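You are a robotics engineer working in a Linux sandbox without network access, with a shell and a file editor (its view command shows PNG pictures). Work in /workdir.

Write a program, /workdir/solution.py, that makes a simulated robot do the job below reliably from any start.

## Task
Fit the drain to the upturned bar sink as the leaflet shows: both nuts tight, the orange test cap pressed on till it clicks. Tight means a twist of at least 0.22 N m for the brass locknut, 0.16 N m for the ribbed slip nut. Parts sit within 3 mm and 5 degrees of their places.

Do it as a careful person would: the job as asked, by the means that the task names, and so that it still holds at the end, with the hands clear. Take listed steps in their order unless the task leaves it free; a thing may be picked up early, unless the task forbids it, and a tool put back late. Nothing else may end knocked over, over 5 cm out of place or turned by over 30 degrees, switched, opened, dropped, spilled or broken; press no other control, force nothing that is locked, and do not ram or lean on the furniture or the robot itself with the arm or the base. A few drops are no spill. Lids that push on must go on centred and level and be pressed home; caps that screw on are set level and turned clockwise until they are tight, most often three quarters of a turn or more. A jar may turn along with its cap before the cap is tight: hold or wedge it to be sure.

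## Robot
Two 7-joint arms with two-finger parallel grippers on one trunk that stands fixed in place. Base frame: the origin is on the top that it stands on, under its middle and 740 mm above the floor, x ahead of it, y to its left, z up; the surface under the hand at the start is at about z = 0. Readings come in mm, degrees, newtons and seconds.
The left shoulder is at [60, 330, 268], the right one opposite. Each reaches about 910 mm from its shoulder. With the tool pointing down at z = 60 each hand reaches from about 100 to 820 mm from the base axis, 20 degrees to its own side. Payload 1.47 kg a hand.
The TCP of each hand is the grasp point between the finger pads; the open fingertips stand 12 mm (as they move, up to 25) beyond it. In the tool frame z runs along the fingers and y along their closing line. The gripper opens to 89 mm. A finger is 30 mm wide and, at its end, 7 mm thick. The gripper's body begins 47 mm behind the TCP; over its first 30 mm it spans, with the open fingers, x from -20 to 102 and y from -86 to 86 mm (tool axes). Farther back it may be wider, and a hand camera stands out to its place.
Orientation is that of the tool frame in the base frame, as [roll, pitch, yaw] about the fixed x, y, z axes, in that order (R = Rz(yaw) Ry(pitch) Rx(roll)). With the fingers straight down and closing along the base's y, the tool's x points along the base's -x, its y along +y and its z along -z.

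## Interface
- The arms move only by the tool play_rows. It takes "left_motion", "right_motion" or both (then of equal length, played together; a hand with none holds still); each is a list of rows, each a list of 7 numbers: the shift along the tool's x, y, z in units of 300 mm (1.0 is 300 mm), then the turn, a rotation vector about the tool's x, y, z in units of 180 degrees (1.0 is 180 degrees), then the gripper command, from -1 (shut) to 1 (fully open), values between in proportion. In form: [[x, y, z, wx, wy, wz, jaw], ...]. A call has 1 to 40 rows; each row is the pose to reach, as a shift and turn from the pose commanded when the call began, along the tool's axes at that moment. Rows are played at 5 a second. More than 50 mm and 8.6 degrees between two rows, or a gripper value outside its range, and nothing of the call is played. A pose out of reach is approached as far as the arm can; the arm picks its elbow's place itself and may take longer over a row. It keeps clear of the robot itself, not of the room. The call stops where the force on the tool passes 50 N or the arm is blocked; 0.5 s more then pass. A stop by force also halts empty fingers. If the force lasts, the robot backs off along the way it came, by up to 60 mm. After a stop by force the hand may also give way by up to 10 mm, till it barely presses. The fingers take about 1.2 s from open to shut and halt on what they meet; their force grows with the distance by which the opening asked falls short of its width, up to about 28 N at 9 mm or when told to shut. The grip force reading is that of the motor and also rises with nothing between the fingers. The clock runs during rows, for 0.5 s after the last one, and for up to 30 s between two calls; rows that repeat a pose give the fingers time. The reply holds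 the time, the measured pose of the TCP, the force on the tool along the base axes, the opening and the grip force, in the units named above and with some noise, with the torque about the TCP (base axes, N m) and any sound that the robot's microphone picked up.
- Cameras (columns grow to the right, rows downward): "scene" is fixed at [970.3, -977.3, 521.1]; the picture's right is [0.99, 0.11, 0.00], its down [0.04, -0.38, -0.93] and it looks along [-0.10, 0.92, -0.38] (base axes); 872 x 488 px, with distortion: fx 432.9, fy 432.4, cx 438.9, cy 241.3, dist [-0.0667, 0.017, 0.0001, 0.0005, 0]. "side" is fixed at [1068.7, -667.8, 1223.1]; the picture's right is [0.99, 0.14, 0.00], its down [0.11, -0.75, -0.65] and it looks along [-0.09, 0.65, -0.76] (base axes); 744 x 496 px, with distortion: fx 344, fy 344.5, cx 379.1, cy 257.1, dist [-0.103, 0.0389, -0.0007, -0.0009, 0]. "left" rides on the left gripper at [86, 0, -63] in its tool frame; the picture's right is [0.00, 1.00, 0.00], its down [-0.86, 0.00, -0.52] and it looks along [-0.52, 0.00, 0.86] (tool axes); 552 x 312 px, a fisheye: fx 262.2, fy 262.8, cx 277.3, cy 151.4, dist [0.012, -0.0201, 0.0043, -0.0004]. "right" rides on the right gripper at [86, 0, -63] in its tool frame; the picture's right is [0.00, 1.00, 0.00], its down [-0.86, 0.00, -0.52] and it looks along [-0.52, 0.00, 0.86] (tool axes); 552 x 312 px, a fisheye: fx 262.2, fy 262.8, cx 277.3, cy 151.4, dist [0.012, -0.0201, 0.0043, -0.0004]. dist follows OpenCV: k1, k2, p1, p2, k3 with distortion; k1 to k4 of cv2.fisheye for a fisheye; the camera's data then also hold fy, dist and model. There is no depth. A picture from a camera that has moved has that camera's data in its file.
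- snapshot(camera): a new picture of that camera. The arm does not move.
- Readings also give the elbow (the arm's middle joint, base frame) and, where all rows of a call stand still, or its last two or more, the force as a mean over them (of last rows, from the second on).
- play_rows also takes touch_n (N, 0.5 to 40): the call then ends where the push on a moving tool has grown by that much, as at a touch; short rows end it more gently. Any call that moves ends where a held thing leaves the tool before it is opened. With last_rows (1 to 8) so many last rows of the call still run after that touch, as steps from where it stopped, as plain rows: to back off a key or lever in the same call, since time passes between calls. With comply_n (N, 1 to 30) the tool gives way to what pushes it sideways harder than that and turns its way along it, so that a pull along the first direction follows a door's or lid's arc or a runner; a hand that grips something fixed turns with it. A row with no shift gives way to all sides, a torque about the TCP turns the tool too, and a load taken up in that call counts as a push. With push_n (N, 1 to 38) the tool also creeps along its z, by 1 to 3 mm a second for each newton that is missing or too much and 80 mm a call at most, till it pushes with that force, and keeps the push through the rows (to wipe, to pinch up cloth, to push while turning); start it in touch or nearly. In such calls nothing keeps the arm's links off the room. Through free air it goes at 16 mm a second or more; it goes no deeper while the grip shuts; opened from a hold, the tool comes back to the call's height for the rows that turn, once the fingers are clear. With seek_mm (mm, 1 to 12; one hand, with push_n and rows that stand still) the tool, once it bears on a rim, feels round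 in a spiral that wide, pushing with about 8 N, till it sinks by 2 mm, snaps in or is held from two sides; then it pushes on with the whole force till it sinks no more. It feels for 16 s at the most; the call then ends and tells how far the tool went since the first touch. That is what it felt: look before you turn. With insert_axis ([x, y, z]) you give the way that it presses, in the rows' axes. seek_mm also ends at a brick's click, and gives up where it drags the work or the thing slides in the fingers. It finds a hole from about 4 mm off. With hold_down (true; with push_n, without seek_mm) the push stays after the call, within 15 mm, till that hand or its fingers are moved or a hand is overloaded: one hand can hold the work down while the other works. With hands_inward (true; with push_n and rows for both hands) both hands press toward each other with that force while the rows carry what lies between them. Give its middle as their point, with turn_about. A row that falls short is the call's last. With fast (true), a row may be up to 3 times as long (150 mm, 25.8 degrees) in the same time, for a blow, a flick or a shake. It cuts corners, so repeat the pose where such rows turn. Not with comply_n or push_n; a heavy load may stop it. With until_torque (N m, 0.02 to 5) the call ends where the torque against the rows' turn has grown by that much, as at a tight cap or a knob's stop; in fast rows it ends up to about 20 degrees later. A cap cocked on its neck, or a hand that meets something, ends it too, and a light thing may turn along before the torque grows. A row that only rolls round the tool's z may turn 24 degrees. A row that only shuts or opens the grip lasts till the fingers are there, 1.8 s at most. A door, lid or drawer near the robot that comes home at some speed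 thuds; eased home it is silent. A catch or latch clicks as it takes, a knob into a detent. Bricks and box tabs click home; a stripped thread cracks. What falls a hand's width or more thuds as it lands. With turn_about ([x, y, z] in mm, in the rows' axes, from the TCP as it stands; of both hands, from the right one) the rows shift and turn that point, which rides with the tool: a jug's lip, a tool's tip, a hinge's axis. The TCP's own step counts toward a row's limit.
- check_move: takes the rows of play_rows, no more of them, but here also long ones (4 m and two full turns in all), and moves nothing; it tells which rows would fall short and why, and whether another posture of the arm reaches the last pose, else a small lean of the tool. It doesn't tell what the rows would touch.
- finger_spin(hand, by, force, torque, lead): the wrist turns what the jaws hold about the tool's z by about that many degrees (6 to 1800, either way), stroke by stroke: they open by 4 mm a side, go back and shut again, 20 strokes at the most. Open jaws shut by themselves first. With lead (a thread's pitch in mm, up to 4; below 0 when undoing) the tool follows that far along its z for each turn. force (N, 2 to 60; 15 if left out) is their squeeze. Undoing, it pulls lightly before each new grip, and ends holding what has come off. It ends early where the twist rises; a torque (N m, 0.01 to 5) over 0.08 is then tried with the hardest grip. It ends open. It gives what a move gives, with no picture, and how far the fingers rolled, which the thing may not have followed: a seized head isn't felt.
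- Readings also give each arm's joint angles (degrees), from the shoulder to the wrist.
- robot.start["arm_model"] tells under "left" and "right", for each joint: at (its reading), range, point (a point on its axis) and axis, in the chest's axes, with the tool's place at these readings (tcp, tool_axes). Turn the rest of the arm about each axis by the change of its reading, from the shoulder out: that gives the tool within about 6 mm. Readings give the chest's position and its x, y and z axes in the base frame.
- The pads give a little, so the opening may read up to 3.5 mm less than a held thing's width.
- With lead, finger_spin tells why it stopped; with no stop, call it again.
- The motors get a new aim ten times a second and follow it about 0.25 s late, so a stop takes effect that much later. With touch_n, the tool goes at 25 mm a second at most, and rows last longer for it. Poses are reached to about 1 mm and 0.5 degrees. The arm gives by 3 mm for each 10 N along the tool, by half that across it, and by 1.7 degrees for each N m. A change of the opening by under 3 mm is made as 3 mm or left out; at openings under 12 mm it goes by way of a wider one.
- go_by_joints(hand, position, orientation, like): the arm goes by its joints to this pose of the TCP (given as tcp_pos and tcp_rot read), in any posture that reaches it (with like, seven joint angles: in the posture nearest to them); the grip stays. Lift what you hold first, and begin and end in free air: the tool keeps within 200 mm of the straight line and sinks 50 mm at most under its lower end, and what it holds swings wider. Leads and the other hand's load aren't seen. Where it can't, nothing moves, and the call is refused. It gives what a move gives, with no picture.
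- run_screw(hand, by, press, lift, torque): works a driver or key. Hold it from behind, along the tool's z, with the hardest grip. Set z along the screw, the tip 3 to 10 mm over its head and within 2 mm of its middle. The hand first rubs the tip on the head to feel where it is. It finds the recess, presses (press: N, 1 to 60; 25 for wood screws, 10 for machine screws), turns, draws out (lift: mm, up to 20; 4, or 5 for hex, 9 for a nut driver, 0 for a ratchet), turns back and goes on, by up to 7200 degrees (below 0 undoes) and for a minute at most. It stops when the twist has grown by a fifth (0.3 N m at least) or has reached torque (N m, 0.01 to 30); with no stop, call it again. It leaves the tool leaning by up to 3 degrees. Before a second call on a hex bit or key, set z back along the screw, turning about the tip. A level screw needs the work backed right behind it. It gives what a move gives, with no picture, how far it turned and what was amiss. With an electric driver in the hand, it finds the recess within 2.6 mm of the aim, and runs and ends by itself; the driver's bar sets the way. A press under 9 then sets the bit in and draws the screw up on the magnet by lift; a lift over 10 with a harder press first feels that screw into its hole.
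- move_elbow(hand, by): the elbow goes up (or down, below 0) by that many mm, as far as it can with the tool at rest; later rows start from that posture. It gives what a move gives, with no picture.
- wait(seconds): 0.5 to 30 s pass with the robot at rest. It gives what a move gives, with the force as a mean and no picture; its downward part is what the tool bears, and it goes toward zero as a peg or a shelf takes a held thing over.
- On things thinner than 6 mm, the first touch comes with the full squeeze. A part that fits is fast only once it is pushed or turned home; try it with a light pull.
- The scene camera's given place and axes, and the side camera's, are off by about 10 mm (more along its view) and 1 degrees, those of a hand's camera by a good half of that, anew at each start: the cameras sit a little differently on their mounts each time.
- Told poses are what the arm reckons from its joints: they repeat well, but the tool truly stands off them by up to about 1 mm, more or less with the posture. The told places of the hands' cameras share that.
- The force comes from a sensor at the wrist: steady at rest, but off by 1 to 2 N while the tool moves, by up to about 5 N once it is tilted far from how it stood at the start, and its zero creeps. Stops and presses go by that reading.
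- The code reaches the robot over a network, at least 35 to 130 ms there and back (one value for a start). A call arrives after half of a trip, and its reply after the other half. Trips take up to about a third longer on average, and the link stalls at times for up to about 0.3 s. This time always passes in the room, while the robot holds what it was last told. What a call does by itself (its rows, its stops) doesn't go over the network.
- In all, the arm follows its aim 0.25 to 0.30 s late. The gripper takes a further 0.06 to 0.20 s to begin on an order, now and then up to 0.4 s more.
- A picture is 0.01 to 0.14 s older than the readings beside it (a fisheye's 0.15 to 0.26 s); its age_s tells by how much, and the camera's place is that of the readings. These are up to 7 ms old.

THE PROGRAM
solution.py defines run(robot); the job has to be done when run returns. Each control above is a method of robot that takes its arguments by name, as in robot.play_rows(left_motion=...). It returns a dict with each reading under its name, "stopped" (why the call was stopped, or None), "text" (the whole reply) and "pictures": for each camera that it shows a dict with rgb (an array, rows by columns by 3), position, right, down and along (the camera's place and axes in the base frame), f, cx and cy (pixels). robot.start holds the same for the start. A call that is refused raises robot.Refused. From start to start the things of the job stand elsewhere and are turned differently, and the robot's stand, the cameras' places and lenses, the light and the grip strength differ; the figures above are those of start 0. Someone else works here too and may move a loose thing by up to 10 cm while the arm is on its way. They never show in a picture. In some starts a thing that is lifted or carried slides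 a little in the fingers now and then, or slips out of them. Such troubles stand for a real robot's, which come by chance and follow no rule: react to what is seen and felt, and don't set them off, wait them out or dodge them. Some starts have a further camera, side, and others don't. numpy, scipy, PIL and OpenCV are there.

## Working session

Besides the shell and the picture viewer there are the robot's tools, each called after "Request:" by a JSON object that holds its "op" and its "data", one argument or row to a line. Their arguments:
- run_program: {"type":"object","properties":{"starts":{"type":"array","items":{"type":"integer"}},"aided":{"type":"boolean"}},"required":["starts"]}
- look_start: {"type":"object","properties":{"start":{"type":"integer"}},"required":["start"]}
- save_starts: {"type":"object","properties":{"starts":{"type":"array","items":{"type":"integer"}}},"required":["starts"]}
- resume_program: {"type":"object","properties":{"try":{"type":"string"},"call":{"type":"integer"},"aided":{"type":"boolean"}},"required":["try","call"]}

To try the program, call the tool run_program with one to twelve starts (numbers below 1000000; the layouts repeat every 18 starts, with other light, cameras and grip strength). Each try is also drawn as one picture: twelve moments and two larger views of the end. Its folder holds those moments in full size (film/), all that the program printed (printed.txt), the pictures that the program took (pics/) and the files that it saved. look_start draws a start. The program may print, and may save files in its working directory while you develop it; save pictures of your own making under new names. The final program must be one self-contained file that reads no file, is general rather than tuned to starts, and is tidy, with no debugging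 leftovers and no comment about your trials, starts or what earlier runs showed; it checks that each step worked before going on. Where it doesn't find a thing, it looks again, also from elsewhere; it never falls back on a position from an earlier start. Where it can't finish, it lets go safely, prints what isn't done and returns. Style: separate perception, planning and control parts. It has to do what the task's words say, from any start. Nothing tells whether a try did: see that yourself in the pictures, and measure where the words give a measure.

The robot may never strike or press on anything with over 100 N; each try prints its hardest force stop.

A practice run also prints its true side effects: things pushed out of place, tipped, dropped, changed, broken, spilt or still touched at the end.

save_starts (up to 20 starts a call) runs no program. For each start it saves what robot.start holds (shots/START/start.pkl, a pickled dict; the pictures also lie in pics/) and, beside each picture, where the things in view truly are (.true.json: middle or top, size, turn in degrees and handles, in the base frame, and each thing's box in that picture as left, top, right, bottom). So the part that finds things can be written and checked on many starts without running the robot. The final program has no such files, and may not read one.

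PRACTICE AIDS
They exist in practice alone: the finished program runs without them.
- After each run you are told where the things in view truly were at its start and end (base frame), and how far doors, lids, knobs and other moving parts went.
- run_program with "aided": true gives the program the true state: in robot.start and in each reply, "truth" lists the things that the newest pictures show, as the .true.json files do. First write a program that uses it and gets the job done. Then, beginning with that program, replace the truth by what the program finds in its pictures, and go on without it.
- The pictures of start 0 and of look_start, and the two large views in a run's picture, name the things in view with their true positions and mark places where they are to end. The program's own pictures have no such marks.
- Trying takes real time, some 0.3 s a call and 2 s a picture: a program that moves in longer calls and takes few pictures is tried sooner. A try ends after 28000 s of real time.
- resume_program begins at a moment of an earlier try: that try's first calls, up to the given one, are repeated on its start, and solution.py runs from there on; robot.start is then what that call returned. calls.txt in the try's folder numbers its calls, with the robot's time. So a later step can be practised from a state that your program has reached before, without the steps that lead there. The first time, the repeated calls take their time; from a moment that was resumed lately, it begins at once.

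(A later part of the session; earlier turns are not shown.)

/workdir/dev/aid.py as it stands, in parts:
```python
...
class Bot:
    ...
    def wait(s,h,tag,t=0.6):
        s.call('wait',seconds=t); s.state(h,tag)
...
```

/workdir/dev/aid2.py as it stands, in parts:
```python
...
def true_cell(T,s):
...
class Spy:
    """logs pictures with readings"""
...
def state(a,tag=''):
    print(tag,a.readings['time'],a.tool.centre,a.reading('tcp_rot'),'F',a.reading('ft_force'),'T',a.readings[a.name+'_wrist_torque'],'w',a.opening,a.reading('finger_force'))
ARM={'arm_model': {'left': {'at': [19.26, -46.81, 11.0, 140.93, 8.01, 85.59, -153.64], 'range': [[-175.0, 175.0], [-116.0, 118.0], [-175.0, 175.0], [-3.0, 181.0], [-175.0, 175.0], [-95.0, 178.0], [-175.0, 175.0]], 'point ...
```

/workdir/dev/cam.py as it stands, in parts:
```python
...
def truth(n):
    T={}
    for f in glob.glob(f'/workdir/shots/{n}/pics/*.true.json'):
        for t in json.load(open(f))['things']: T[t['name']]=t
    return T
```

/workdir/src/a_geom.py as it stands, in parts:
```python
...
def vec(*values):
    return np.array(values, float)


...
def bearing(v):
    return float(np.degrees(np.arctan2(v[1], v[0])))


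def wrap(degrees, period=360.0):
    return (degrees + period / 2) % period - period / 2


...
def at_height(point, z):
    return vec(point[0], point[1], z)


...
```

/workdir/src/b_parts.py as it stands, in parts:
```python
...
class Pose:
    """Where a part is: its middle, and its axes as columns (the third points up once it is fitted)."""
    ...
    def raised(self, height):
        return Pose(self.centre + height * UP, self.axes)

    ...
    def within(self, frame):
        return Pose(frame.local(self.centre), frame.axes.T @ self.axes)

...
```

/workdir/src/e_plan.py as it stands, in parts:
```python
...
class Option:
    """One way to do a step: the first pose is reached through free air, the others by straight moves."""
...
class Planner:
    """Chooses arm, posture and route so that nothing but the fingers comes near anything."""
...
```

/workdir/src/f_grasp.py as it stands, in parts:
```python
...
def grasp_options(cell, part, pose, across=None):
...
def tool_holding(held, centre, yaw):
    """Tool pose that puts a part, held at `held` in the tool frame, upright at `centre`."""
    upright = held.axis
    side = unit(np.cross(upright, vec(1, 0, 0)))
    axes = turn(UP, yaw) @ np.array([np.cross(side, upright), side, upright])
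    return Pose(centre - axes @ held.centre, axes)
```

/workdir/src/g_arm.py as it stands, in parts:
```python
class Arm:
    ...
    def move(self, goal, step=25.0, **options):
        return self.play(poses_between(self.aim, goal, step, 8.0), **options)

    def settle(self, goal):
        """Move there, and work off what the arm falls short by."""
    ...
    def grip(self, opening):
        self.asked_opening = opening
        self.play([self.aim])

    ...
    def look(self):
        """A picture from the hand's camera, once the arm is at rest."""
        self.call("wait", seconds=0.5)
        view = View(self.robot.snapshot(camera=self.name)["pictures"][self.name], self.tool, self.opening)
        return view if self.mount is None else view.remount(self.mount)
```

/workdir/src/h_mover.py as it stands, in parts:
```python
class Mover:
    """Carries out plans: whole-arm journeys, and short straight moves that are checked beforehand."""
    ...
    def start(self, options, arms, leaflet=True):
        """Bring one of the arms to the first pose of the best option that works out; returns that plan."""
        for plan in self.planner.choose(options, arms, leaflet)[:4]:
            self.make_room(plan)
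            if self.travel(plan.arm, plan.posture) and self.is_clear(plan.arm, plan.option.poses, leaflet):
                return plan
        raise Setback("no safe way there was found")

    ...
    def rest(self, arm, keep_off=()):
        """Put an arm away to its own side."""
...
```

```bash
cd /workdir && cat src/g_arm.py src/h_mover.py dev/lib.py dev/aid2.py dev/t3.py dev/f1.py dev/cam.py dev/mk.sh
```

```text
class Arm:
    """Control of one arm. It keeps the last readings and the pose that was last commanded."""

    def __init__(self, robot, readings, name):
        self.robot, self.readings, self.name = robot, readings, name
        self.kin = Kinematics(readings, name)
        self.aim, self.asked_opening = self.tool, self.opening
        self.mount = None
        self.heard = ""

    def reading(self, key):
        return np.array(self.readings[f"{self.name}_{key}"], float)

    @property
    def tool(self):
        return Pose(self.reading("tcp_pos"), Rotation.from_euler("xyz", self.reading("tcp_rot"), degrees=True).as_matrix())

    @property
    def posture(self):
        return self.reading("joint angles")

    @property
    def opening(self):
        return float(self.reading("width"))

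    def call(self, control, **arguments):
        reply = getattr(self.robot, control)(**arguments)
        self.readings.update(reply)
        self.heard = reply["text"]
        return reply["stopped"]

    def play(self, poses, **options):
        """Lead the tool through the poses, one a row. Returns why it stopped early, or None."""
        jaw = float(np.clip(self.asked_opening / 44.4 - 1, -1, 1))
        for first in range(0, len(poses), 40):
            steps = [pose.within(self.aim) for pose in poses[first:first + 40]]
            rows = [[*map(float, step.centre / 300), *map(float, turn_between(np.eye(3), step.axes) / 180), jaw] for step in steps]
            stopped = self.call("play_rows", **{f"{self.name}_motion": rows}, **options)
            self.aim = self.tool if stopped or "push_n" in options or "out of reach" in self.heard else poses[first:first + 40][-1]
            if stopped:
                return stopped
        return None

    def move(self, goal, step=25.0, **options):
        return self.play(poses_between(self.aim, goal, step, 8.0), **options)

    def settle(self, goal):
        """Move there, and work off what the arm falls short by."""
        self.move(goal)
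        for _ in range(4):
            miss = np.concatenate([goal.centre - self.tool.centre, turn_between(self.tool.axes, goal.axes)])
            if np.linalg.norm(miss[:3]) < 0.35:
                break
            self.move(self.aim.nudged(0.8 * miss))

    def grip(self, opening):
        self.asked_opening = opening
        self.play([self.aim])

    def go_by_joints(self, posture):
        goal = self.kin.pose(posture)
        angles = Rotation.from_matrix(goal.axes).as_euler("xyz", degrees=True)
        stopped = self.call("go_by_joints", hand=self.name, position=goal.centre.tolist(), orientation=angles.tolist(),
                            like=posture.tolist())
        self.aim = self.tool if stopped else goal
        return stopped

    def look(self):
        """A picture from the hand's camera, once the arm is at rest."""
        self.call("wait", seconds=0.5)
        view = View(self.robot.snapshot(camera=self.name)["pictures"][self.name], self.tool, self.opening)
        return view if self.mount is None else view.remount(self.mount)


class Mover:
    """Carries out plans: whole-arm journeys, and short straight moves that are checked beforehand."""

    def __init__(self, planner, refused):
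        self.planner, self.cell, self.refused = planner, planner.cell, refused

    def start(self, options, arms, leaflet=True):
        """Bring one of the arms to the first pose of the best option that works out; returns that plan."""
        for plan in self.planner.choose(options, arms, leaflet)[:4]:
            self.make_room(plan)
            if self.travel(plan.arm, plan.posture) and self.is_clear(plan.arm, plan.option.poses, leaflet):
                return plan
        raise Setback("no safe way there was found")

    def is_clear(self, arm, poses, leaflet=True):
        blocks, posture = self.planner.blocks_for(arm, leaflet), arm.posture[None]
        now = arm.kin.clearance(posture, blocks, fingers=False)[0]
        return self.planner.gaps_along(arm, posture, [arm.tool, *poses], blocks)[0] > min(6.0, now - 2.0)

    def move(self, arm, goal, leaflet=True, **options):
        if not self.is_clear(arm, [goal], leaflet):
            raise Setback("the arm would come too near to something")
        return arm.move(goal, **options)

    def travel(self, arm, posture):
        """Go by joints along a planned route; it is planned anew where the arm strays from it."""
        for _ in range(3):
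            route = self.planner.route(arm, posture)
            if route is None:
                return False
            if all(self.follow_leg(arm, waypoint) for waypoint in route):
                return True
        return False

    def follow_leg(self, arm, waypoint):
        start = arm.posture
        count = int(np.abs(waypoint - start)[:6].max() / 40) + 1
        for posture in np.linspace(start, waypoint, count + 1)[1:]:
            try:
                stopped = arm.go_by_joints(posture)
            except self.refused:
                return False
            if stopped:
                raise Setback("the arm met something on its way")
            if np.abs(arm.posture - posture).max() > 12:
                return False
        return True

    def make_room(self, plan):
        """Send the other arm to rest if it is near where this plan leads."""
        for other in self.planner.arms:
            if other is not plan.arm:
                blocks = other.kin.blocks(other.posture)
                near = min(np.linalg.norm(pose.centre - other.tool.centre) for pose in plan.option.poses) < 250
                way = plan.arm.kin.clearance(joint_line(plan.arm.posture, plan.posture), blocks).min()
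                if near or way < 35 or self.planner.gaps_along(plan.arm, plan.posture[None], plan.option.poses, blocks)[0] < 35:
                    self.rest(other, plan.arm.kin.blocks(plan.posture))

    def rest(self, arm, keep_off=()):
        """Put an arm away to its own side."""
        side = np.sign(arm.kin.shoulder[1])
        blocks = self.cell.room_blocks() + self.cell.leaflet_blocks() + list(keep_off)
        plans = []
        for angle, reach in itertools.product((30, 10, 50, -10, -25), (480, 560)):
            tool = Pose(at_height(arm.kin.shoulder + reach * heading(side * angle), 300), pointing_down(side * angle))
            plans += filter(None, [self.planner.rate(arm, Option(0.2 * abs(angle - 30), [tool]), blocks)])
        return any(self.travel(arm, plan.posture) for plan in sorted(plans, key=lambda plan: plan.cost)[:3])
import sys,pickle,glob,json,time
sys.path.insert(0,'/workdir/dev')
for f in sorted(glob.glob('/workdir/src/[a-y]_*.py')): exec(compile(open(f).read(),f,'exec'))
from cam import start,truth
np.set_printoptions(precision=2,suppress=True,linewidth=200)
def rpy(r): return Rotation.from_euler('xyz', r, degrees=True).as_matrix()
def load(f,hand=None):
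    d=pickle.load(open(f,'rb')); r=d['read']; hand=hand or f.split('_')[-1][:-4]
    v=View(d['pic'],Pose(vec(*r[hand+'_tcp_pos']),rpy(r[hand+'_tcp_rot'])),r[hand+'_width']) if hand in('left','right') else View(d['pic'])
    v.truth={t['name']:t for t in r.get('truth',[])}
    return v
def draw(view,items,size=150,scale=3,at=None,text=None):
    c=view.project(items[0][1].centre if at is None else at).round().astype(int); h=size//2
    im=cv2.copyMakeBorder(view.image.astype(np.uint8),400,400,400,400,0)[c[1]+400-h:c[1]+400+h,c[0]+400-h:c[0]+400+h]
    im=cv2.resize(im,None,fx=scale,fy=scale,interpolation=cv2.INTER_CUBIC)
    for k,(sh,po) in enumerate(items):
        o=Outline(sh,po,view,[it for j,it in enumerate(items) if j!=k])
        for p,ou in zip(o.pixels,o.outer):
            q=(p-c+h+0.5)*scale-0.5; cv2.circle(im,tuple(int(round(x*4)) for x in q),4,(0,255,0) if ou else (0,255,255),-1,cv2.LINE_AA,2)
    im=im[::-1,::-1].copy()
    if text: cv2.putText(im,text,(3,12),0,0.42,(255,255,0),1)
    return im
def sheet(ims,cols,out='/workdir/pics/m.png'):
    ims=list(ims)
    while len(ims)%cols: ims.append(ims[0]*0)
    cv2.imwrite(out,np.vstack([np.hstack(ims[i:i+cols]) for i in range(0,len(ims),cols)])[...,::-1])
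def fit_profile(make,vals,items,its=5,others=()):
    """items: list of (pose,views,slack); fits profile values jointly with the poses"""
    vals=np.array(vals,float); items=[list(i) for i in items]
    for it in range(its):
        sh=make(*vals); rows=[];rhs=[];W=[]; n=len(vals); N=n+6*len(items); P=np.zeros(N); P[:n]=0.3
        for k,I in enumerate(items):
            I[0]=fit(sh,I[0],I[1],I[2],others,reaches=(2,1.5)); P[n+6*k:n+6*k+6]=np.array(I[2],float)**-2
            for v in I[1]:
                o=Outline(sh,I[0],v,others)
                if len(o.points)<9: continue
                off,w=o.nearest_edges(2 if it<2 else 1.5); J=np.zeros((len(off),N))
                r=np.hypot(o.points[:,0],o.points[:,1]); 
                rr=r.copy()
                if sh.flats: rr=np.minimum(r,sh.radius)
                d=np.abs(rr[:,None]-sh.profile[:,0])*100+np.abs(o.points[:,2,None]-sh.profile[:,1]); vi=d.argmin(1); onv=d.min(1)<0.01
                for a in range(n):
                    dp=(make(*(vals+0.05*np.eye(n)[a])).profile-sh.profile)[vi]; dp[~onv,1]=0
                    q=o.points+np.column_stack([o.points[:,:2]/r[:,None]*dp[:,:1],dp[:,1]])
                    J[:,a]=np.sum((v.project(I[0].place(q))-o.pixels)*o.normals,1)/0.05
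                for a in range(6): J[:,n+6*k+a]=np.sum((v.project(I[0].nudged(0.05*np.eye(6)[a]).place(o.points))-o.pixels)*o.normals,1)/0.05
                rows.append(J);rhs.append(off);W.append(w/(1+(off/0.7)**2)**2)
        J=np.vstack(rows);y=np.concatenate(rhs);w=np.concatenate(W)
        x=np.linalg.solve(J.T*w@J+np.diag(P),J.T@(w*y)); vals+=x[:n]
        for k,I in enumerate(items): I[0]=I[0].nudged(x[n+6*k:n+6*k+6])
    return vals,[I[0] for I in items]


import pickle,time
np.set_printoptions(precision=1,suppress=True,linewidth=200)
DY={0:0,1:-8,2:52,3:0,4:0,5:-18,6:-8,7:22,8:-10,9:22,10:12,11:-18,12:72,13:42,14:52,15:-18,16:47}
NAMES={'rubber gasket':GASKET,'friction ring':FRICTION_RING,'brass locknut':LOCKNUT,'tailpiece washer':WASHER,'flanged tailpiece':TAILPIECE,'ribbed slip nut':SLIP_NUT,'test cap':CAP}
def true_cell(T,s):
    c=Cell(); L=T['leaflet']; S=T['upturned bar sink']
    c.leaflet=Pose(at_height(L['centre'],0),turn(UP,L['yaw']-90)); c.sink=Pose(at_height(S['centre'],140),turn(UP,S['yaw']))
    o,a=(vec(572,732,0),-42) if s==4 else (vec(588,712,0),-47) if s==17 else (vec(68,668+DY[s],0),0)
    c.bench=Pose(o+642*heading(a),turn(UP,a))
    for n,p in NAMES.items():
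        if n in T:
            t=T[n]; po=Pose(vec(*t['centre']),turn(UP,t['yaw'])@turn((t['tilt'],0,0)))
            if gap_xy(po.centre,c.sink.centre)<10: c.fitted[p]=po
            else: c.loose[p]=po
    return c
class Spy:
    """logs pictures with readings"""
    def __init__(s,robot): s.r=robot; s.Refused=robot.Refused; s.start=robot.start; s.last=dict(robot.start); s.n=0; s.T={t['name']:t for t in robot.start.get('truth',[])}; s.tag=''
    def __getattr__(s,name):
        def f(**k):
            r=getattr(s.r,name)(**k); s.last.update(r); s.T.update({t['name']:t for t in r.get('truth',[]) or []})
            if name=='snapshot':
                s.n+=1; cam=k['camera']
                pickle.dump({'pic':r['pictures'][cam],'tag':s.tag,'read':{a:b for a,b in s.last.items() if a!='pictures'}},open(f'p_{s.n:03d}_{cam}.pkl','wb'))
            else:
                ex=[l[:150] for l in r['text'].split('\n') if not l.startswith(('left_','right_','chest','time','taken')) and 'joints allow' not in l and 'so far' not in l and 'as much as was asked' not in l and 'amount asked' not in l]
                if ex: print('   text',name,r['time'],ex)
            return r
        return f
def state(a,tag=''):
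    print(tag,a.readings['time'],a.tool.centre,a.reading('tcp_rot'),'F',a.reading('ft_force'),'T',a.readings[a.name+'_wrist_torque'],'w',a.opening,a.reading('finger_force'))
ARM={'arm_model': {'left': {'at': [19.26, -46.81, 11.0, 140.93, 8.01, 85.59, -153.64], 'range': [[-175.0, 175.0], [-116.0, 118.0], [-175.0, 175.0], [-3.0, 181.0], [-175.0, 175.0], [-95.0, 178.0], [-175.0, 175.0]], 'point': [[60.0, 330.0, 0.0], [60.0, 330.0, 0.0], [-141.7, 400.5, 200.6], [-111.7, 379.4, 238.1], [195.4, 216.3, 287.1], [195.4, 216.3, 287.1], [263.3, 182.9, 189.9]], 'axis': [[0.0, 0.0, -1.0], [0.3299, 0.944, 0.0], [0.6883, -0.2405, -0.6844], [0.4471, 0.8836, 0.1392], [-0.8944, 0.44, 0.0802], [0.4414, 0.8973, 0.0002], [0.0029, -0.0017, 1.0]], 'slides': [False, False, False, False, False, False, False], 'tcp': [262.9, 183.1, 40.1], 'tool_axes': [[-1.0, -0.003, 0.0029], [-0.003, 1.0, 0.0017], [-0.0029, 0.0017, -1.0]]}, 'right': {'at': [37.29, -8.2, 3.52, 108.95, 0.53, 79.24, -139.29], 'range': [[-175.0, 175.0], [-116.0, 118.0], [-175.0, 175.0], [-3.0, 181.0], [-175.0, 175.0], [-95.0, 178.0], [-175.0, 175.0]], 'point': [[60.0, -330.0, 0.0], [60.0, -330.0, 0.0], [26.8, -355.3, 290.0], [66.1, -321.3, 297.5], [331.7, -92.0, 309.7], [331.7, -92.0, 309.7], [389.4, -42.5, 212.7]], 'axis': [[0.0, 0.0, 1.0], [-0.6059, 0.7955, 0.0], [-0.1135, -0.0864, 0.9898], [-0.6531, 0.7572, -0.0088], [0.745, 0.6404, -0.1868], [-0.6518, 0.7584, 0.0003], [-0.0002, 0.0002, -1.0]], 'slides': [False, False, False, False, False, False, False], 'tcp': [389.3, -42.4, 62.9], 'tool_axes': [[-1.0, 0.0005, 0.0002], [0.0005, 1.0, 0.0002], [-0.0002, 0.0002, -1.0]]}}}
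exec(open('/workdir/dev/lib.py').read()); exec(open('/workdir/dev/aid2.py').read())
class FakeArm:
    def __init__(s,st,h): s.name=h; s.kin=Kinematics(st,h); s.posture=vec(*st[h+'_joint angles'])
    @property
    def tool(s): return s.kin.pose(s.posture)
if __name__=='__main__':
  for s in map(int,sys.argv[1:]):
    st=start(s); T=truth(s); c=true_cell(T,s); arms=[FakeArm(st,h) for h in('right','left')]; P=Planner(c,arms); c.rail_passed=True
    if s not in(4,17): arms[1].posture=vec(-130,-10,120,110,10,65,0)
    for part,po in c.loose.items():
        t=time.time(); ac=T['ring board']['yaw']-90 if part in PARTS[:3] else None
        o=grasp_options(c,part,po,ac); t1=time.time()-t; pl=P.choose(o,arms)
        if pl: p=pl[0]; print(s,part.name.ljust(17),len(o),'%.1fs %.1fs'%(t1,time.time()-t),p.arm.name,'cost %.0f/%.0f'%(p.cost,p.option.cost),'lean %.0f'%(180-p.option.poses[0].tilt),p.posture.round().astype(int))
        else: print(s,part.name,len(o),'NONE %.1f'%(time.time()-t))
exec(open('/workdir/dev/lib.py').read())
V=[load(f'runs/004_start0/p_{i:03d}_right.pkl') for i in range(1,8)]
mk=lambda rb,rt,rn,rl,z1,z2,z3: Shape([(rb,-40),(rl,-40),(rl,z3),(rn,z2),(rn,z1),(rt,z1),(rt,0),(rb,0)])
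vals=[15,20,18,22.5,-10,-19,-25]; sh=mk(*vals); mount=np.zeros(6); pose=Pose(vec(492,37,140))
# per view slide, then mount from the centres
P=[fit(sh,slide_onto(sh,pose,v,14),[v],(5,5,3,.01,.01,.01)) for v in V]
for p in P: print(p.centre)
px=[v.project(p.centre) for v,p in zip(V,P)]
r=least_squares(lambda x:np.r_[np.concatenate([v.remount(x[:6]).project(vec(x[6],x[7],140))-q for v,q in zip(V,px)]),x[:6]/vec(5,5,5,.6,.6,.6)*0.3],np.r_[np.zeros(6),492,37])
print(r.x,r.fun); mount=r.x[:6].copy(); pose=Pose(vec(*r.x[6:],140)); [v.remount(mount) for v in V]
for it in range(3):
    t=time.time(); pose=fit(sh,pose,V,(5,5,.01,.01,.01,.01),mount=mount); print(time.time()-t,mount,pose.centre)
    vals,_=fit_profile(mk,vals,[(pose,V,(5,5,.01,.01,.01,.01))]); sh=mk(*vals); print(vals)
print([round(Outline(sh,pose,v).agreement(),2) for v in V])
for v in V: print(fit(sh,pose,[v],(5,5,.01,.01,.01,.01)).centre-pose.centre,fit(sh,pose,[v],(5,5,5,.01,.01,.01)).centre-pose.centre)
sheet([draw(v,[(sh,pose)],at=pose.centre-[0,0,15]) for v in V],4)
np.save('dev/mount_r0.npy',mount)
import numpy as np, cv2, pickle, json, glob
class Cam:
    def __init__(s,p):
        s.p=p; s.c=np.array(p['position'],float); s.R=np.array([p['right'],p['down'],p['along']],float).T
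        s.K=np.array([[p['f'],0,p['cx']],[0,p.get('fy',p['f']),p['cy']],[0,0,1.]]); s.d=np.array(p['dist'],float); s.fish=p['model']=='fisheye'
        s.rgb=p.get('rgb')
    def proj(s,P):
        P=np.asarray(P,float); q=(P-s.c)@s.R
        if s.fish:
            r=np.hypot(q[...,0],q[...,1])+1e-9; t=np.arctan2(r,q[...,2]); t2=t*t
            k=t*(1+t2*(s.d[0]+t2*(s.d[1]+t2*(s.d[2]+t2*s.d[3]))))/r
            x,y=q[...,0]*k,q[...,1]*k
        else:
            x,y=q[...,0]/q[...,2],q[...,1]/q[...,2]; r2=x*x+y*y
            k=1+r2*(s.d[0]+r2*(s.d[1]+r2*s.d[4]))
            x,y=x*k+2*s.d[2]*x*y+s.d[3]*(r2+2*x*x),y*k+s.d[2]*(r2+2*y*y)+2*s.d[3]*x*y
        return np.stack([s.K[0,0]*x+s.K[0,2],s.K[1,1]*y+s.K[1,2]],-1)
    def ray(s,uv):
        uv=np.asarray(uv,float).reshape(-1,1,2)
        n=(cv2.fisheye.undistortPoints(uv,s.K,s.d) if s.fish else cv2.undistortPoints(uv,s.K,s.d)).reshape(-1,2)
        d=np.c_[n,np.ones(len(n))]@s.R.T
        return d/np.linalg.norm(d,axis=1)[:,None]
    def hit(s,uv,z):
        d=s.ray(uv); return s.c+d*((z-s.c[2])/d[:,2])[:,None]
    def ortho(s,z,x0,x1,y0,y1,res):
        X,Y=np.meshgrid(np.arange(x1,x0,-res),np.arange(y1,y0,-res),indexing='ij')
        uv=s.proj(np.stack([X,Y,np.full_like(X,z,dtype=float)],-1)).astype(np.float32)
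        return cv2.remap(s.rgb,uv[...,0],uv[...,1],cv2.INTER_CUBIC)
def start(n): return pickle.load(open(f'/workdir/shots/{n}/start.pkl','rb'))
def truth(n):
    T={}
    for f in glob.glob(f'/workdir/shots/{n}/pics/*.true.json'):
        for t in json.load(open(f))['things']: T[t['name']]=t
    return T
#!/bin/bash
cat src/[a-y]_*.py "$@" > solution.py
```

View /workdir/start0/pics/000_scene.png

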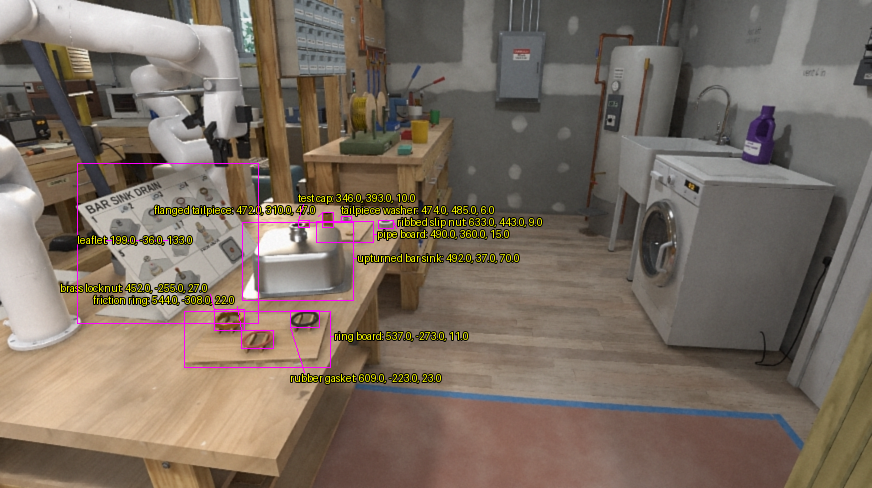

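View /workdir/start0/pics/000_side.png

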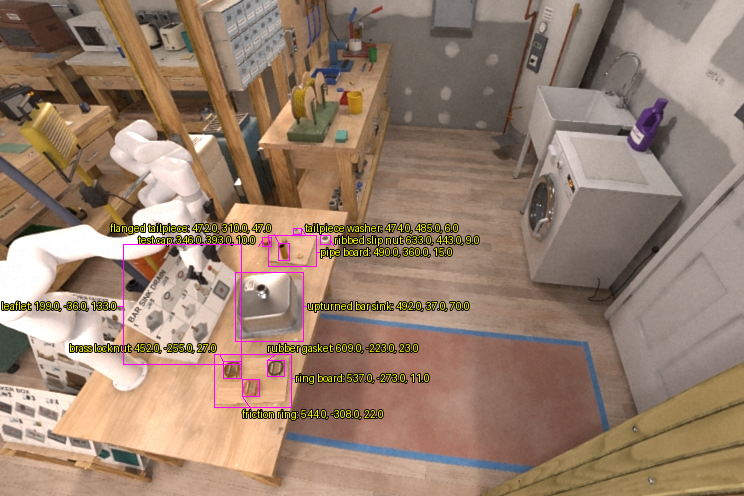

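```bash
cd /workdir && sed -i "s/T\['ring board'\]\['yaw'\]-90/T['rubber gasket']['yaw']-90/" dev/t3.py && (python dev/t3.py 1 2 3 4 5 6 7 8 > /tmp/a.txt 2>&1 & python dev/t3.py 9 10 11 12 13 14 15 16 17 > /tmp/b.txt 2>&1; wait; cat /tmp/a.txt /tmp/b.txt)
```

```text
1 rubber gasket     42 0.1s 0.2s right cost 3/0 lean 0 [ 15  15 -10 111   3  54 -85]
1 friction ring     42 0.1s 0.2s right cost 2/0 lean 0 [ 38   0 -40 130   0  50 -90]
1 locknut           26 0.0s 0.3s right cost 8/7 lean 0 [  15  -14   -5  144   -2   50 -100]
1 tailpiece washer  46 0.2s 0.3s left cost 2/0 lean 8 [-131  -18  145  114    3   49   73]
1 tailpiece         4 0.0s 0.1s left cost 3/0 lean 42 [-135  -38  124  106   18   94  155]
1 slip nut          120 0.2s 0.3s left cost 3/0 lean 0 [-152  -31  133  101   26   60    1]
1 test cap          168 0.2s 1.1s left cost 7/0 lean 0 [-121  -15  120  120   16   53    5]
2 rubber gasket     40 0.1s 0.2s right cost 2/0 lean 0 [ 15  22   2 100  -1  58 -79]
2 friction ring     42 0.1s 0.2s right cost 2/0 lean 0 [ 33   7 -24 122   4  52 -89]
2 locknut           28 0.0s 0.2s right cost 9/7 lean 0 [ 33  -6 -13 136  -2  50 -52]
2 tailpiece washer  51 0.2s 0.8s right cost 15/11 lean 12 [ 61  45   5  71  -2  53 -10]
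2 tailpiece         168 0.2s 2.2s left cost 25/22 lean 24 [-119  -21   94  121   15   82  -19]
2 slip nut          120 0.2s 0.3s left cost 3/0 lean 0 [-161  -26  131  107   24   57  -10]
2 test cap          165 0.2s 0.3s left cost 3/0 lean 0 [-160  -30  146   97   18   59   -5]
3 rubber gasket     37 0.1s 0.2s right cost 2/0 lean 0 [  31    9  -21  119    4   52 -100]
3 friction ring     42 0.1s 0.2s right cost 2/0 lean 0 [  50   -4  -50  133   -4   50 -105]
3 locknut           28 0.0s 0.2s right cost 9/7 lean 0 [  38  -25  -30  150  -16   53 -110]
3 tailpiece washer  72 0.2s 2.0s right cost 26/11 lean 12 [  75   42  -16   76    9   52 -166]
3 tailpiece         4 0.0s 0.1s left cost 6/0 lean 42 [-165  -37  138   98   51   93 -153]
3 slip nut          120 0.3s 1.5s left cost 23/22 lean 24 [-140  -15  122  122   11   75  -10]
3 test cap          142 0.2s 0.3s left cost 5/0 lean 18 [-162  -38  139   86   40   79   43]
4 rubber gasket     42 0.1s 0.2s right cost 2/0 lean 0 [  72  -60  -45  163  -40   73 -166]
4 friction ring     42 0.1s 0.2s left cost 8/0 lean 0 [ 76  22   3 101  -1  57 124]
4 locknut           28 0.0s 0.1s right cost 9/7 lean 0 [  74  -46  -11  165   -9   60 -132]
4 tailpiece washer  66 0.2s 1.5s right cost 17/11 lean 12 [  48   61  -24   44   10   73 -116]
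4 tailpiece 4 NONE 0.1
4 slip nut          136 0.2s 1.2s left cost 20/0 lean 15 [-151  -30  149   99   31   45  -47]
4 test cap          125 0.2s 0.7s left cost 9/0 lean 0 [ 60  29 -51 104  26  60 -76]
5 rubber gasket     40 0.1s 0.2s right cost 2/0 lean 0 [ 17  11  -9 116   2  53 -75]
5 friction ring     42 0.1s 0.2s right cost 2/0 lean 0 [ 38  -7 -36 136  -5  50 -76]
5 locknut           28 0.0s 0.2s right cost 8/7 lean 0 [ 15 -17   0 147   0  51 -89]
5 tailpiece washer  32 0.1s 0.2s left cost 4/2 lean 28 [-135  -18  119  121   26   79   16]
5 tailpiece 0 NONE 0.0
5 slip nut          120 0.2s 0.8s left cost 3/0 lean 0 [-151  -41  126   92   35   66   -4]
5 test cap          95 0.2s 0.3s right cost 5/2 lean 18 [  63   37   -4   83  -13   46 -142]
6 rubber gasket     35 0.1s 0.2s right cost 3/0 lean 0 [ 40  21 -30 106  12  57 -93]
6 friction ring     42 0.1s 0.2s right cost 1/0 lean 0 [ 31   4 -26 126   2  51 -94]
6 locknut           27 0.0s 0.3s right cost 9/7 lean 0 [ 30 -11 -14 141  -4  50 -57]
6 tailpiece washer  19 0.2s 0.4s left cost 14/0 lean 0 [-63  16  78 127 -21  51  88]
6 tailpiece         168 0.2s 0.3s left cost 1/0 lean 0 [-145  -18  125  110   17   60    2]
6 slip nut          120 0.2s 1.5s left cost 23/22 lean 24 [-127  -19  102  126   20   76   -7]
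6 test cap          108 0.2s 0.6s left cost 5/0 lean 0 [-117  -20  105  122   23   55    5]
7 rubber gasket     35 0.1s 0.2s right cost 5/0 lean 0 [  60   22  -55  112   22   57 -106]
7 friction ring     42 0.1s 0.2s right cost 3/0 lean 0 [  71    2  -70  129    2   50 -101]
7 locknut           27 0.0s 0.3s left cost 10/7 lean 0 [-114  -54  165   49   12   78   -2]
7 tailpiece washer  71 0.2s 1.5s right cost 7/0 lean 0 [  76   37  -19   81   12   64 -124]
7 tailpiece         4 0.0s 0.1s left cost 8/0 lean 42 [ -52   35    8   90   18   91 -151]
7 slip nut          133 0.2s 0.3s left cost 4/1 lean 11 [-153  -37  150   83   19   76   -6]
7 test cap          165 0.2s 0.3s left cost 2/0 lean 0 [-151  -29  143   99   20   59   -1]
8 rubber gasket     32 0.1s 0.1s right cost 4/0 lean 0 [ 15  16   3 109  -1  55 111]
8 friction ring     42 0.1s 0.2s right cost 1/0 lean 0 [ 32  -1 -21 131   0  50 -75]
8 locknut           25 0.0s 0.2s right cost 8/7 lean 0 [ 30 -11  -5 140  -1  50 -83]
8 tailpiece washer  72 0.2s 0.7s left cost 12/11 lean 12 [-140  -21  127  111   15   69  -19]
8 tailpiece         4 0.0s 0.1s left cost 4/0 lean 42 [-144  -42  128   98   16   96  151]
8 slip nut          108 0.2s 1.0s right cost 11/0 lean 0 [  82   57  -36   52   30   78 -141]
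8 test cap          166 0.2s 0.3s left cost 2/0 lean 0 [-146  -31  138   99   23   60   -1]
9 rubber gasket     37 0.1s 0.2s right cost 4/0 lean 0 [  55   22  -51  110   21   57 -113]
9 friction ring     42 0.1s 0.2s right cost 3/0 lean 0 [  58    9  -60  125   10   52 -116]
9 locknut           28 0.0s 0.2s right cost 9/7 lean 0 [  48  -19  -41  143  -16   52 -113]
9 tailpiece washer  72 0.2s 0.3s left cost 3/0 lean 0 [-160  -32  138   96   24   61    1]
9 tailpiece         4 0.0s 0.1s left cost 6/0 lean 42 [-101  -39  102  132   -1   57  112]
9 slip nut          120 0.2s 0.3s left cost 1/0 lean 0 [-150  -15  129  118   14   53    2]
9 test cap          141 0.2s 0.8s left cost 12/11 lean 12 [-134  -18  138  112   14   67   -3]
10 rubber gasket     39 0.1s 0.2s right cost 7/0 lean 0 [ 150  -23 -135  107  -19   58  -79]
10 friction ring     42 0.1s 0.2s right cost 5/0 lean 0 [  73   18  -76  123   22   54 -118]
10 locknut           28 0.0s 0.2s right cost 9/7 lean 0 [  56  -17  -46  141  -16   52 -104]
10 tailpiece washer  72 0.2s 3.2s right cost 15/0 lean 0 [-140  -58 -133   57  -39   79 -147]
10 tailpiece         4 0.0s 0.1s left cost 13/4 lean 50 [-47  18  65 138 -62  79 152]
10 slip nut          107 0.2s 0.3s left cost 2/0 lean 0 [-142  -28  146   99   18   58   -2]
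10 test cap          161 0.2s 0.3s left cost 2/0 lean 0 [-156  -21  134  112   18   54   -1]
11 rubber gasket     41 0.1s 0.2s right cost 7/0 lean 0 [ 45  32 -46  97  25  62 -99]
11 friction ring     42 0.1s 0.2s right cost 3/0 lean 0 [ 42  12 -43 119  10  53 -97]
11 locknut           27 0.0s 0.2s right cost 8/7 lean 0 [ 47  -6 -36 135  -5  51 -98]
11 tailpiece washer  65 0.2s 0.7s left cost 7/0 lean 0 [-132  -11  133  121   10   52  -50]
11 tailpiece         168 0.2s 1.7s left cost 23/22 lean 24 [-135  -23  127  104   14   87  -14]
11 slip nut          83 0.2s 0.5s left cost 5/0 lean 0 [-117  -20  107  122   24   54   22]
11 test cap          60 0.2s 0.8s right cost 34/25 lean 8 [  71   41   -9   75    8   57 -150]
12 rubber gasket     37 0.1s 0.2s right cost 2/0 lean 0 [ 15  26   1  95   0  59 -71]
12 friction ring     42 0.1s 0.2s right cost 2/0 lean 0 [ 16   8  -6 120   1  52 -77]
12 locknut           21 0.0s 0.2s right cost 10/7 lean 0 [ 32  -2 -10 131   0  51  93]
12 tailpiece washer  72 0.2s 1.4s left cost 24/11 lean 12 [-103  -28   73  136   38   68   23]
12 tailpiece         166 0.2s 0.3s left cost 2/0 lean 0 [-144  -27  135   97   21   65   -1]
12 slip nut          124 0.2s 0.3s left cost 4/1 lean 14 [-160  -14  120  123   32   56   61]
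12 test cap          130 0.2s 0.9s right cost 3/0 lean 0 [  60   55    0   48    0   77 -135]
13 rubber gasket     42 0.1s 0.2s right cost 3/0 lean 0 [ 15  22 -10 101   4  57 -73]
13 friction ring     42 0.1s 0.2s right cost 2/0 lean 0 [ 36   5 -35 125   4  51 -78]
13 locknut           22 0.0s 0.2s right cost 9/7 lean 0 [ 35  -6 -20 135  -3  50 -39]
13 tailpiece washer  82 0.2s 0.3s left cost 3/0 lean 6 [-156  -32  153   89   14   69   -6]
13 tailpiece         164 0.2s 0.7s right cost 3/0 lean 0 [ 60  38   2  71  -1  71 -73]
13 slip nut          120 0.2s 1.4s left cost 23/22 lean 24 [-153  -15  139  118    4   74  -16]
13 test cap          166 0.2s 0.3s left cost 3/0 lean 0 [-160  -29  147   96   17   60   -3]
14 rubber gasket     42 0.1s 0.2s right cost 3/0 lean 0 [ 30  21 -21 103   9  57 -81]
14 friction ring     42 0.1s 0.2s right cost 2/0 lean 0 [ 45   5 -41 126   4  51 -84]
14 locknut           28 0.0s 0.2s right cost 8/7 lean 0 [ 44  -9 -27 138  -5  50 -88]
14 tailpiece washer  69 0.2s 1.2s left cost 23/11 lean 12 [-105  -25   72  137   28   67   -7]
14 tailpiece         163 0.2s 1.2s left cost 23/22 lean 24 [-136  -25  123  104   15   87  -19]
14 slip nut          120 0.2s 0.3s left cost 3/0 lean 0 [-160  -32  141   96   22   60    4]
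14 test cap          158 0.2s 0.3s left cost 2/0 lean 0 [-134  -17  107  125   21   52  -10]
15 rubber gasket     39 0.1s 0.2s right cost 3/0 lean 0 [ 30  20 -22 105   9  57 -91]
15 friction ring     42 0.1s 0.2s right cost 3/0 lean 0 [ 31   5 -29 124   3  51 -95]
15 locknut           24 0.0s 0.2s right cost 10/7 lean 0 [  30  -10  -17  140   -4   50 -102]
15 tailpiece washer  69 0.2s 0.3s left cost 2/0 lean 0 [-151  -29  141  100   21   59   -3]
15 tailpiece         168 0.2s 1.0s left cost 3/0 lean 0 [-156  -36  127   90   30   70   -4]
15 slip nut          114 0.2s 0.3s left cost 2/0 lean 0 [-128  -17  105  126   21   52   -6]
15 test cap          168 0.2s 1.3s left cost 23/22 lean 24 [-126  -19  109  121   17   78  -12]
16 rubber gasket     42 0.1s 0.2s right cost 3/0 lean 0 [ 15  24   0  98   0  58 -76]
16 friction ring     42 0.1s 0.2s right cost 2/0 lean 0 [ 31   8 -23 121   4  52 -85]
16 locknut           26 0.0s 0.2s right cost 8/7 lean 0 [ 33  -4 -13 134  -1  50 -93]
16 tailpiece washer  72 0.2s 0.3s left cost 2/0 lean 0 [-154  -23  124  114   23   55  -11]
16 tailpiece         130 0.2s 1.2s left cost 13/11 lean 12 [-130  -25  123  103   26   76   14]
16 slip nut          120 0.2s 1.0s left cost 3/0 lean 0 [-165  -35  140   92   25   62   -2]
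16 test cap          142 0.2s 1.3s right cost 13/0 lean 0 [  79   60  -37   46   32   81 -127]
17 rubber gasket     41 0.1s 0.2s right cost 3/0 lean 0 [  68  -48  -49  157  -38   65 -162]
17 friction ring     42 0.1s 0.2s left cost 4/0 lean 0 [ 60  24  14  99  -7  58 -72]
17 locknut           22 0.0s 0.2s left cost 9/7 lean 0 [  58    6    9  121   -1   52 -104]
17 tailpiece washer  32 0.2s 0.5s left cost 27/12 lean 15 [-145  -31  127  108   45   48  -56]
17 tailpiece         162 0.2s 1.7s right cost 21/11 lean 12 [38 55 -9 45  7 68  2]
17 slip nut          38 0.2s 0.3s left cost 5/0 lean 0 [ 53  27 -40 103  20  57  20]
17 test cap          168 0.2s 1.5s left cost 21/0 lean 0 [-166  -44  152   70   20   70 -103]
```

```bash
cd /workdir && python - <<'E'
exec(open('/workdir/dev/lib.py').read())
T=truth(1)
for k,v in T.items(): print(k,v)
E
tail -5 runs/014_start0/calls.txt; cat dev/x4.py
```

```text
upturned bar sink {'name': 'upturned bar sink', 'centre': [479.0, 4.0, 70.0], 'size': [270.0, 270.0, 140.0], 'yaw': -168.0, 'tilt': 0, 'foot_top_z': [0.0, 140.0], 'box': [101, 101, 260, 255]}
rubber gasket {'name': 'rubber gasket', 'centre': [583.0, -278.0, 23.0], 'size': [60.0, 60.0, 4.0], 'yaw': 88.0, 'tilt': 0, 'foot_top_z': [21.0, 25.0], 'box': [77, 202, 98, 222]}
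friction ring {'name': 'friction ring', 'centre': [500.0, -344.0, 22.0], 'size': [60.0, 60.0, 2.0], 'yaw': 88.0, 'tilt': 0, 'foot_top_z': [21.0, 23.0], 'box': [49, 173, 66, 195]}
tailpiece washer {'name': 'tailpiece washer', 'centre': [584.0, 227.0, 8.0], 'size': [38.0, 38.0, 12.0], 'yaw': -32.0, 'tilt': 8, 'foot_top_z': [-1.0, 17.0], 'box': [282, 213, 300, 226]}
flanged tailpiece {'name': 'flanged tailpiece', 'centre': [318.0, 363.0, 17.0], 'size': [38.0, 38.0, 75.0], 'yaw': 88.0, 'tilt': 92, 'foot_top_z': [-11.0, 45.0], 'box': [364, 77, 397, 129]}
brass locknut {'name': 'brass locknut', 'centre': [423.0, -271.0, 27.0], 'size': [62.0, 62.0, 11.0], 'yaw': 88.0, 'tilt': 0, 'foot_top_z': [21.0, 32.0], 'box': [52, 145, 75, 172]}
ribbed slip nut {'name': 'ribbed slip nut', 'centre': [610.0, 446.0, 9.0], 'size': [51.0, 51.0, 17.0], 'yaw': 179.0, 'tilt': 0, 'foot_top_z': [0.0, 17.0]}
test cap {'name': 'test cap', 'centre': [543.0, 315.0, 19.0], 'size': [40.0, 40.0, 20.0], 'yaw': 102.0, 'tilt': 0, 'foot_top_z': [9.0, 29.0], 'box': [326, 197, 347, 219]}
leaflet {'name': 'leaflet', 'centre': [190.0, 51.0, 133.0], 'size': [420.0, 193.0, 265.0], 'yaw': 88.0, 'tilt': 0, 'foot_top_z': [0.0, 265.0], 'box': [-16, -66, 446, 114]}
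pipe board {'name': 'pipe board', 'centre': [467.0, 308.0, 15.0], 'size': [170.0, 190.0, 29.0], 'yaw': 96.0, 'tilt': 0, 'foot_top_z': [0.0, 29.0], 'box': [289, 124, 385, 215]}
131 249.7 s wait
132 250.8 s wait
133 251.9 s wait
134 253.1 s wait
135 253.2 s snapshot
def run(robot):
    b=Bot(robot); T=b.T; h='right'; S=vec(492,37,0)
    def roll(deg,dz,**k):
        n=int(np.ceil(abs(deg)/k.pop('per',22.5)))
        return b.call('play_rows',**{h+'_motion':[[0,0,dz*(i+1)/n/300,0,0,deg*(i+1)/n/180,b.jaw[h]] for i in range(n)]},**k)
    b.jaw[h]=72/44.4-1
    roll(-90,0); b.move(h,vec(*b.pose(h)[0])+[0,0,1.5]); b.grip(h,0)
    for i in range(22):
        r=roll(6,0.0,per=1.5,push_n=22); r2=robot.wait(seconds=0.5)
        if i%2: b.snap(h)
        print(i,'T',r[h+'_wrist_torque'],r2[h+'_wrist_torque'][2],'F',r[h+'_ft_force'],'w',r[h+'_width'],r[h+'_tcp_pos'],r[h+'_tcp_rot'][2],*(('nut',b.T['brass locknut']['yaw'],'sink',b.T['upturned bar sink']['yaw']) if i%2 else ()))
```

```bash
cd /workdir && cat > dev/x5.py <<'E'


def setup(robot,passed=True):
    global spy,cell,right,left,planner,mover
    spy=Spy(robot); readings=dict(robot.start); readings.update(ARM)
    readings.update(spy.wait(seconds=0.5)); spy.snapshot(camera='side'); spy.snapshot(camera='scene')
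    cell=true_cell(spy.T,0); cell.rail_passed=passed
    right,left=Arm(spy,readings,'right'),Arm(spy,readings,'left')
    right.mount=vec(-5.2,1.2,-8.0,0.05,0.08,0.03); left.mount=vec(4.1,-5.2,-6.9,-0.13,0.28,0.02)
    planner=Planner(cell,[right,left]); mover=Mover(planner,robot.Refused)
def tr(*names):
    spy.snapshot(camera='side')
    for n in names: t=spy.T[n]; print('   truth',n,t['centre'],t['yaw'],t['tilt'])
def pick(part,name,yaw=0):
    pose=cell.loose[part]
    opts=[o for o in grasp_options(cell,part,pose) if abs(wrap(bearing(o.poses[0].axes[:,0])-yaw))<50]
    plan=mover.start(opts,[left]); a=plan.arm; state(a,'above'); print(a.posture)
    a.grip(part.width+PRE_OPEN); a.look()
    a.settle(plan.option.poses[1]); state(a,'near'); a.look()
    print(a.move(plan.option.poses[2],touch_n=5)); state(a,'down'); a.look()
    a.grip(0); state(a,'shut'); a.look(); tr(name)
    held=Pose(vec(*spy.T[name]['centre'])).within(a.tool); print('held',held.centre)
    a.move(a.aim.raised(60)); state(a,'lift'); a.look(); tr(name)
    a.move(a.aim.raised(100)); del cell.loose[part]
    return held
def run(robot):
    setup(robot,False)
    right.grip(88); right.move(right.aim.raised(150)); print('rest',mover.rest(right)); state(right)
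    t=time.process_time(); print('rest left',mover.rest(left),time.process_time()-t); state(left); print(left.posture)
    cell.rail_passed=True; tr('leaflet')
    held=pick(WASHER,'tailpiece washer')
    S=cell.sink.centre
    opts=[Option(abs(y)*0.05,[tool_holding(held,at_height(S,z),y) for z in (260,165,141)]) for y in range(-90,91,30)]
    plan=mover.start(opts,[left]); state(left,'over'); print(left.posture); left.look()
    left.settle(plan.option.poses[1]); state(left,'near'); left.look()
    print(left.move(plan.option.poses[2].raised(-3),touch_n=4)); state(left,'down'); left.look(); tr('tailpiece washer')
    left.grip(55); left.look(); tr('tailpiece washer')
    left.move(left.aim.raised(60)); left.look(); left.move(left.aim.raised(60)); left.look(); tr('tailpiece washer','upturned bar sink')
E
dev/mk.sh dev/aid2.py dev/x5.py
```

```text
(no output)
```

Request:
{"op": "resume_program", "data": {
  "try": "014_start0",
  "call": 63,
  "aided": true
}}

```text
start 0: the program crashed; ended at 217 s after 8 calls; force stops 0; side effects: none; picture: runs/016_start0/film.png
truly, at the start (base frame, mm): upturned bar sink middle [492.0, 37.0, 70.0], turned -74.0 degrees; rubber gasket middle [609.0, -223.0, 23.0], turned 101.0 degrees; friction ring middle [544.0, -308.0, 22.0], turned 101.0 degrees; tailpiece washer middle [474.0, 485.0, 6.0], turned 35.0 degrees; flanged tailpiece middle [472.0, 310.0, 47.0], turned 163.0 degrees; brass locknut middle [452.0, -255.0, 27.0], turned 101.0 degrees; ribbed slip nut middle [633.0, 443.0, 9.0], turned -54.0 degrees; test cap middle [346.0, 393.0, 10.0], turned -162.0 degrees; leaflet middle [199.0, -36.0, 133.0], turned 90.0 degrees; pipe board middle [490.0, 360.0, 15.0], turned 90.0 degrees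; ring board middle [537.0, -273.0, 11.0], turned 101.0 degrees
truly, at the end (base frame, mm): upturned bar sink middle [491.0, 35.0, 70.0], turned -74.0 degrees; rubber gasket middle [492.0, 35.0, 102.0], turned 61.0 degrees; friction ring middle [491.0, 36.0, 105.0], turned 60.0 degrees; tailpiece washer middle [474.0, 485.0, 6.0], turned 35.0 degrees; flanged tailpiece middle [472.0, 310.0, 47.0], turned 163.0 degrees; brass locknut middle [491.0, 35.0, 111.0], turned 76.0 degrees; ribbed slip nut middle [633.0, 443.0, 9.0], turned -54.0 degrees; test cap middle [346.0, 393.0, 10.0], turned -162.0 degrees; leaflet middle [199.0, -36.0, 133.0], turned 90.0 degrees; pipe board middle [490.0, 360.0, 15.0], turned 90.0 degrees; ring board middle [537.0, -273.0, 11.0], turned 101.0 degrees
rest True
 190.3 [ 474.6 -569.6  299.1] [-179.9    0.2  -30. ] F [-0.3 -0.5  0.1] T [0.07, -0.06, 0.0] w 87.9 0.1
rest left False 26.636956917
 190.3 [263.1 182.7 307.9] [ 179.9   -0.2 -179.9] F [-0.4  0.2  0.1] T [-0.03, -0.06, 0.0] w 88.8 0.0
[  19.5  -46.7   10.9  140.9    7.9   85.5 -153.5]
   truth leaflet [199.0, -36.0, 133.0] 90.0 0
Traceback (most recent call last):
  File "solution.py", line 1013, in run
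    held=pick(WASHER,'tailpiece washer')
  File "solution.py", line 999, in pick
    plan=mover.start(opts,[left]); a=plan.arm; state(a,'above'); print(a.posture)
  File "solution.py", line 894, in start
    raise Setback("no safe way there was found")
<run_path>.Setback: no safe way there was found
```

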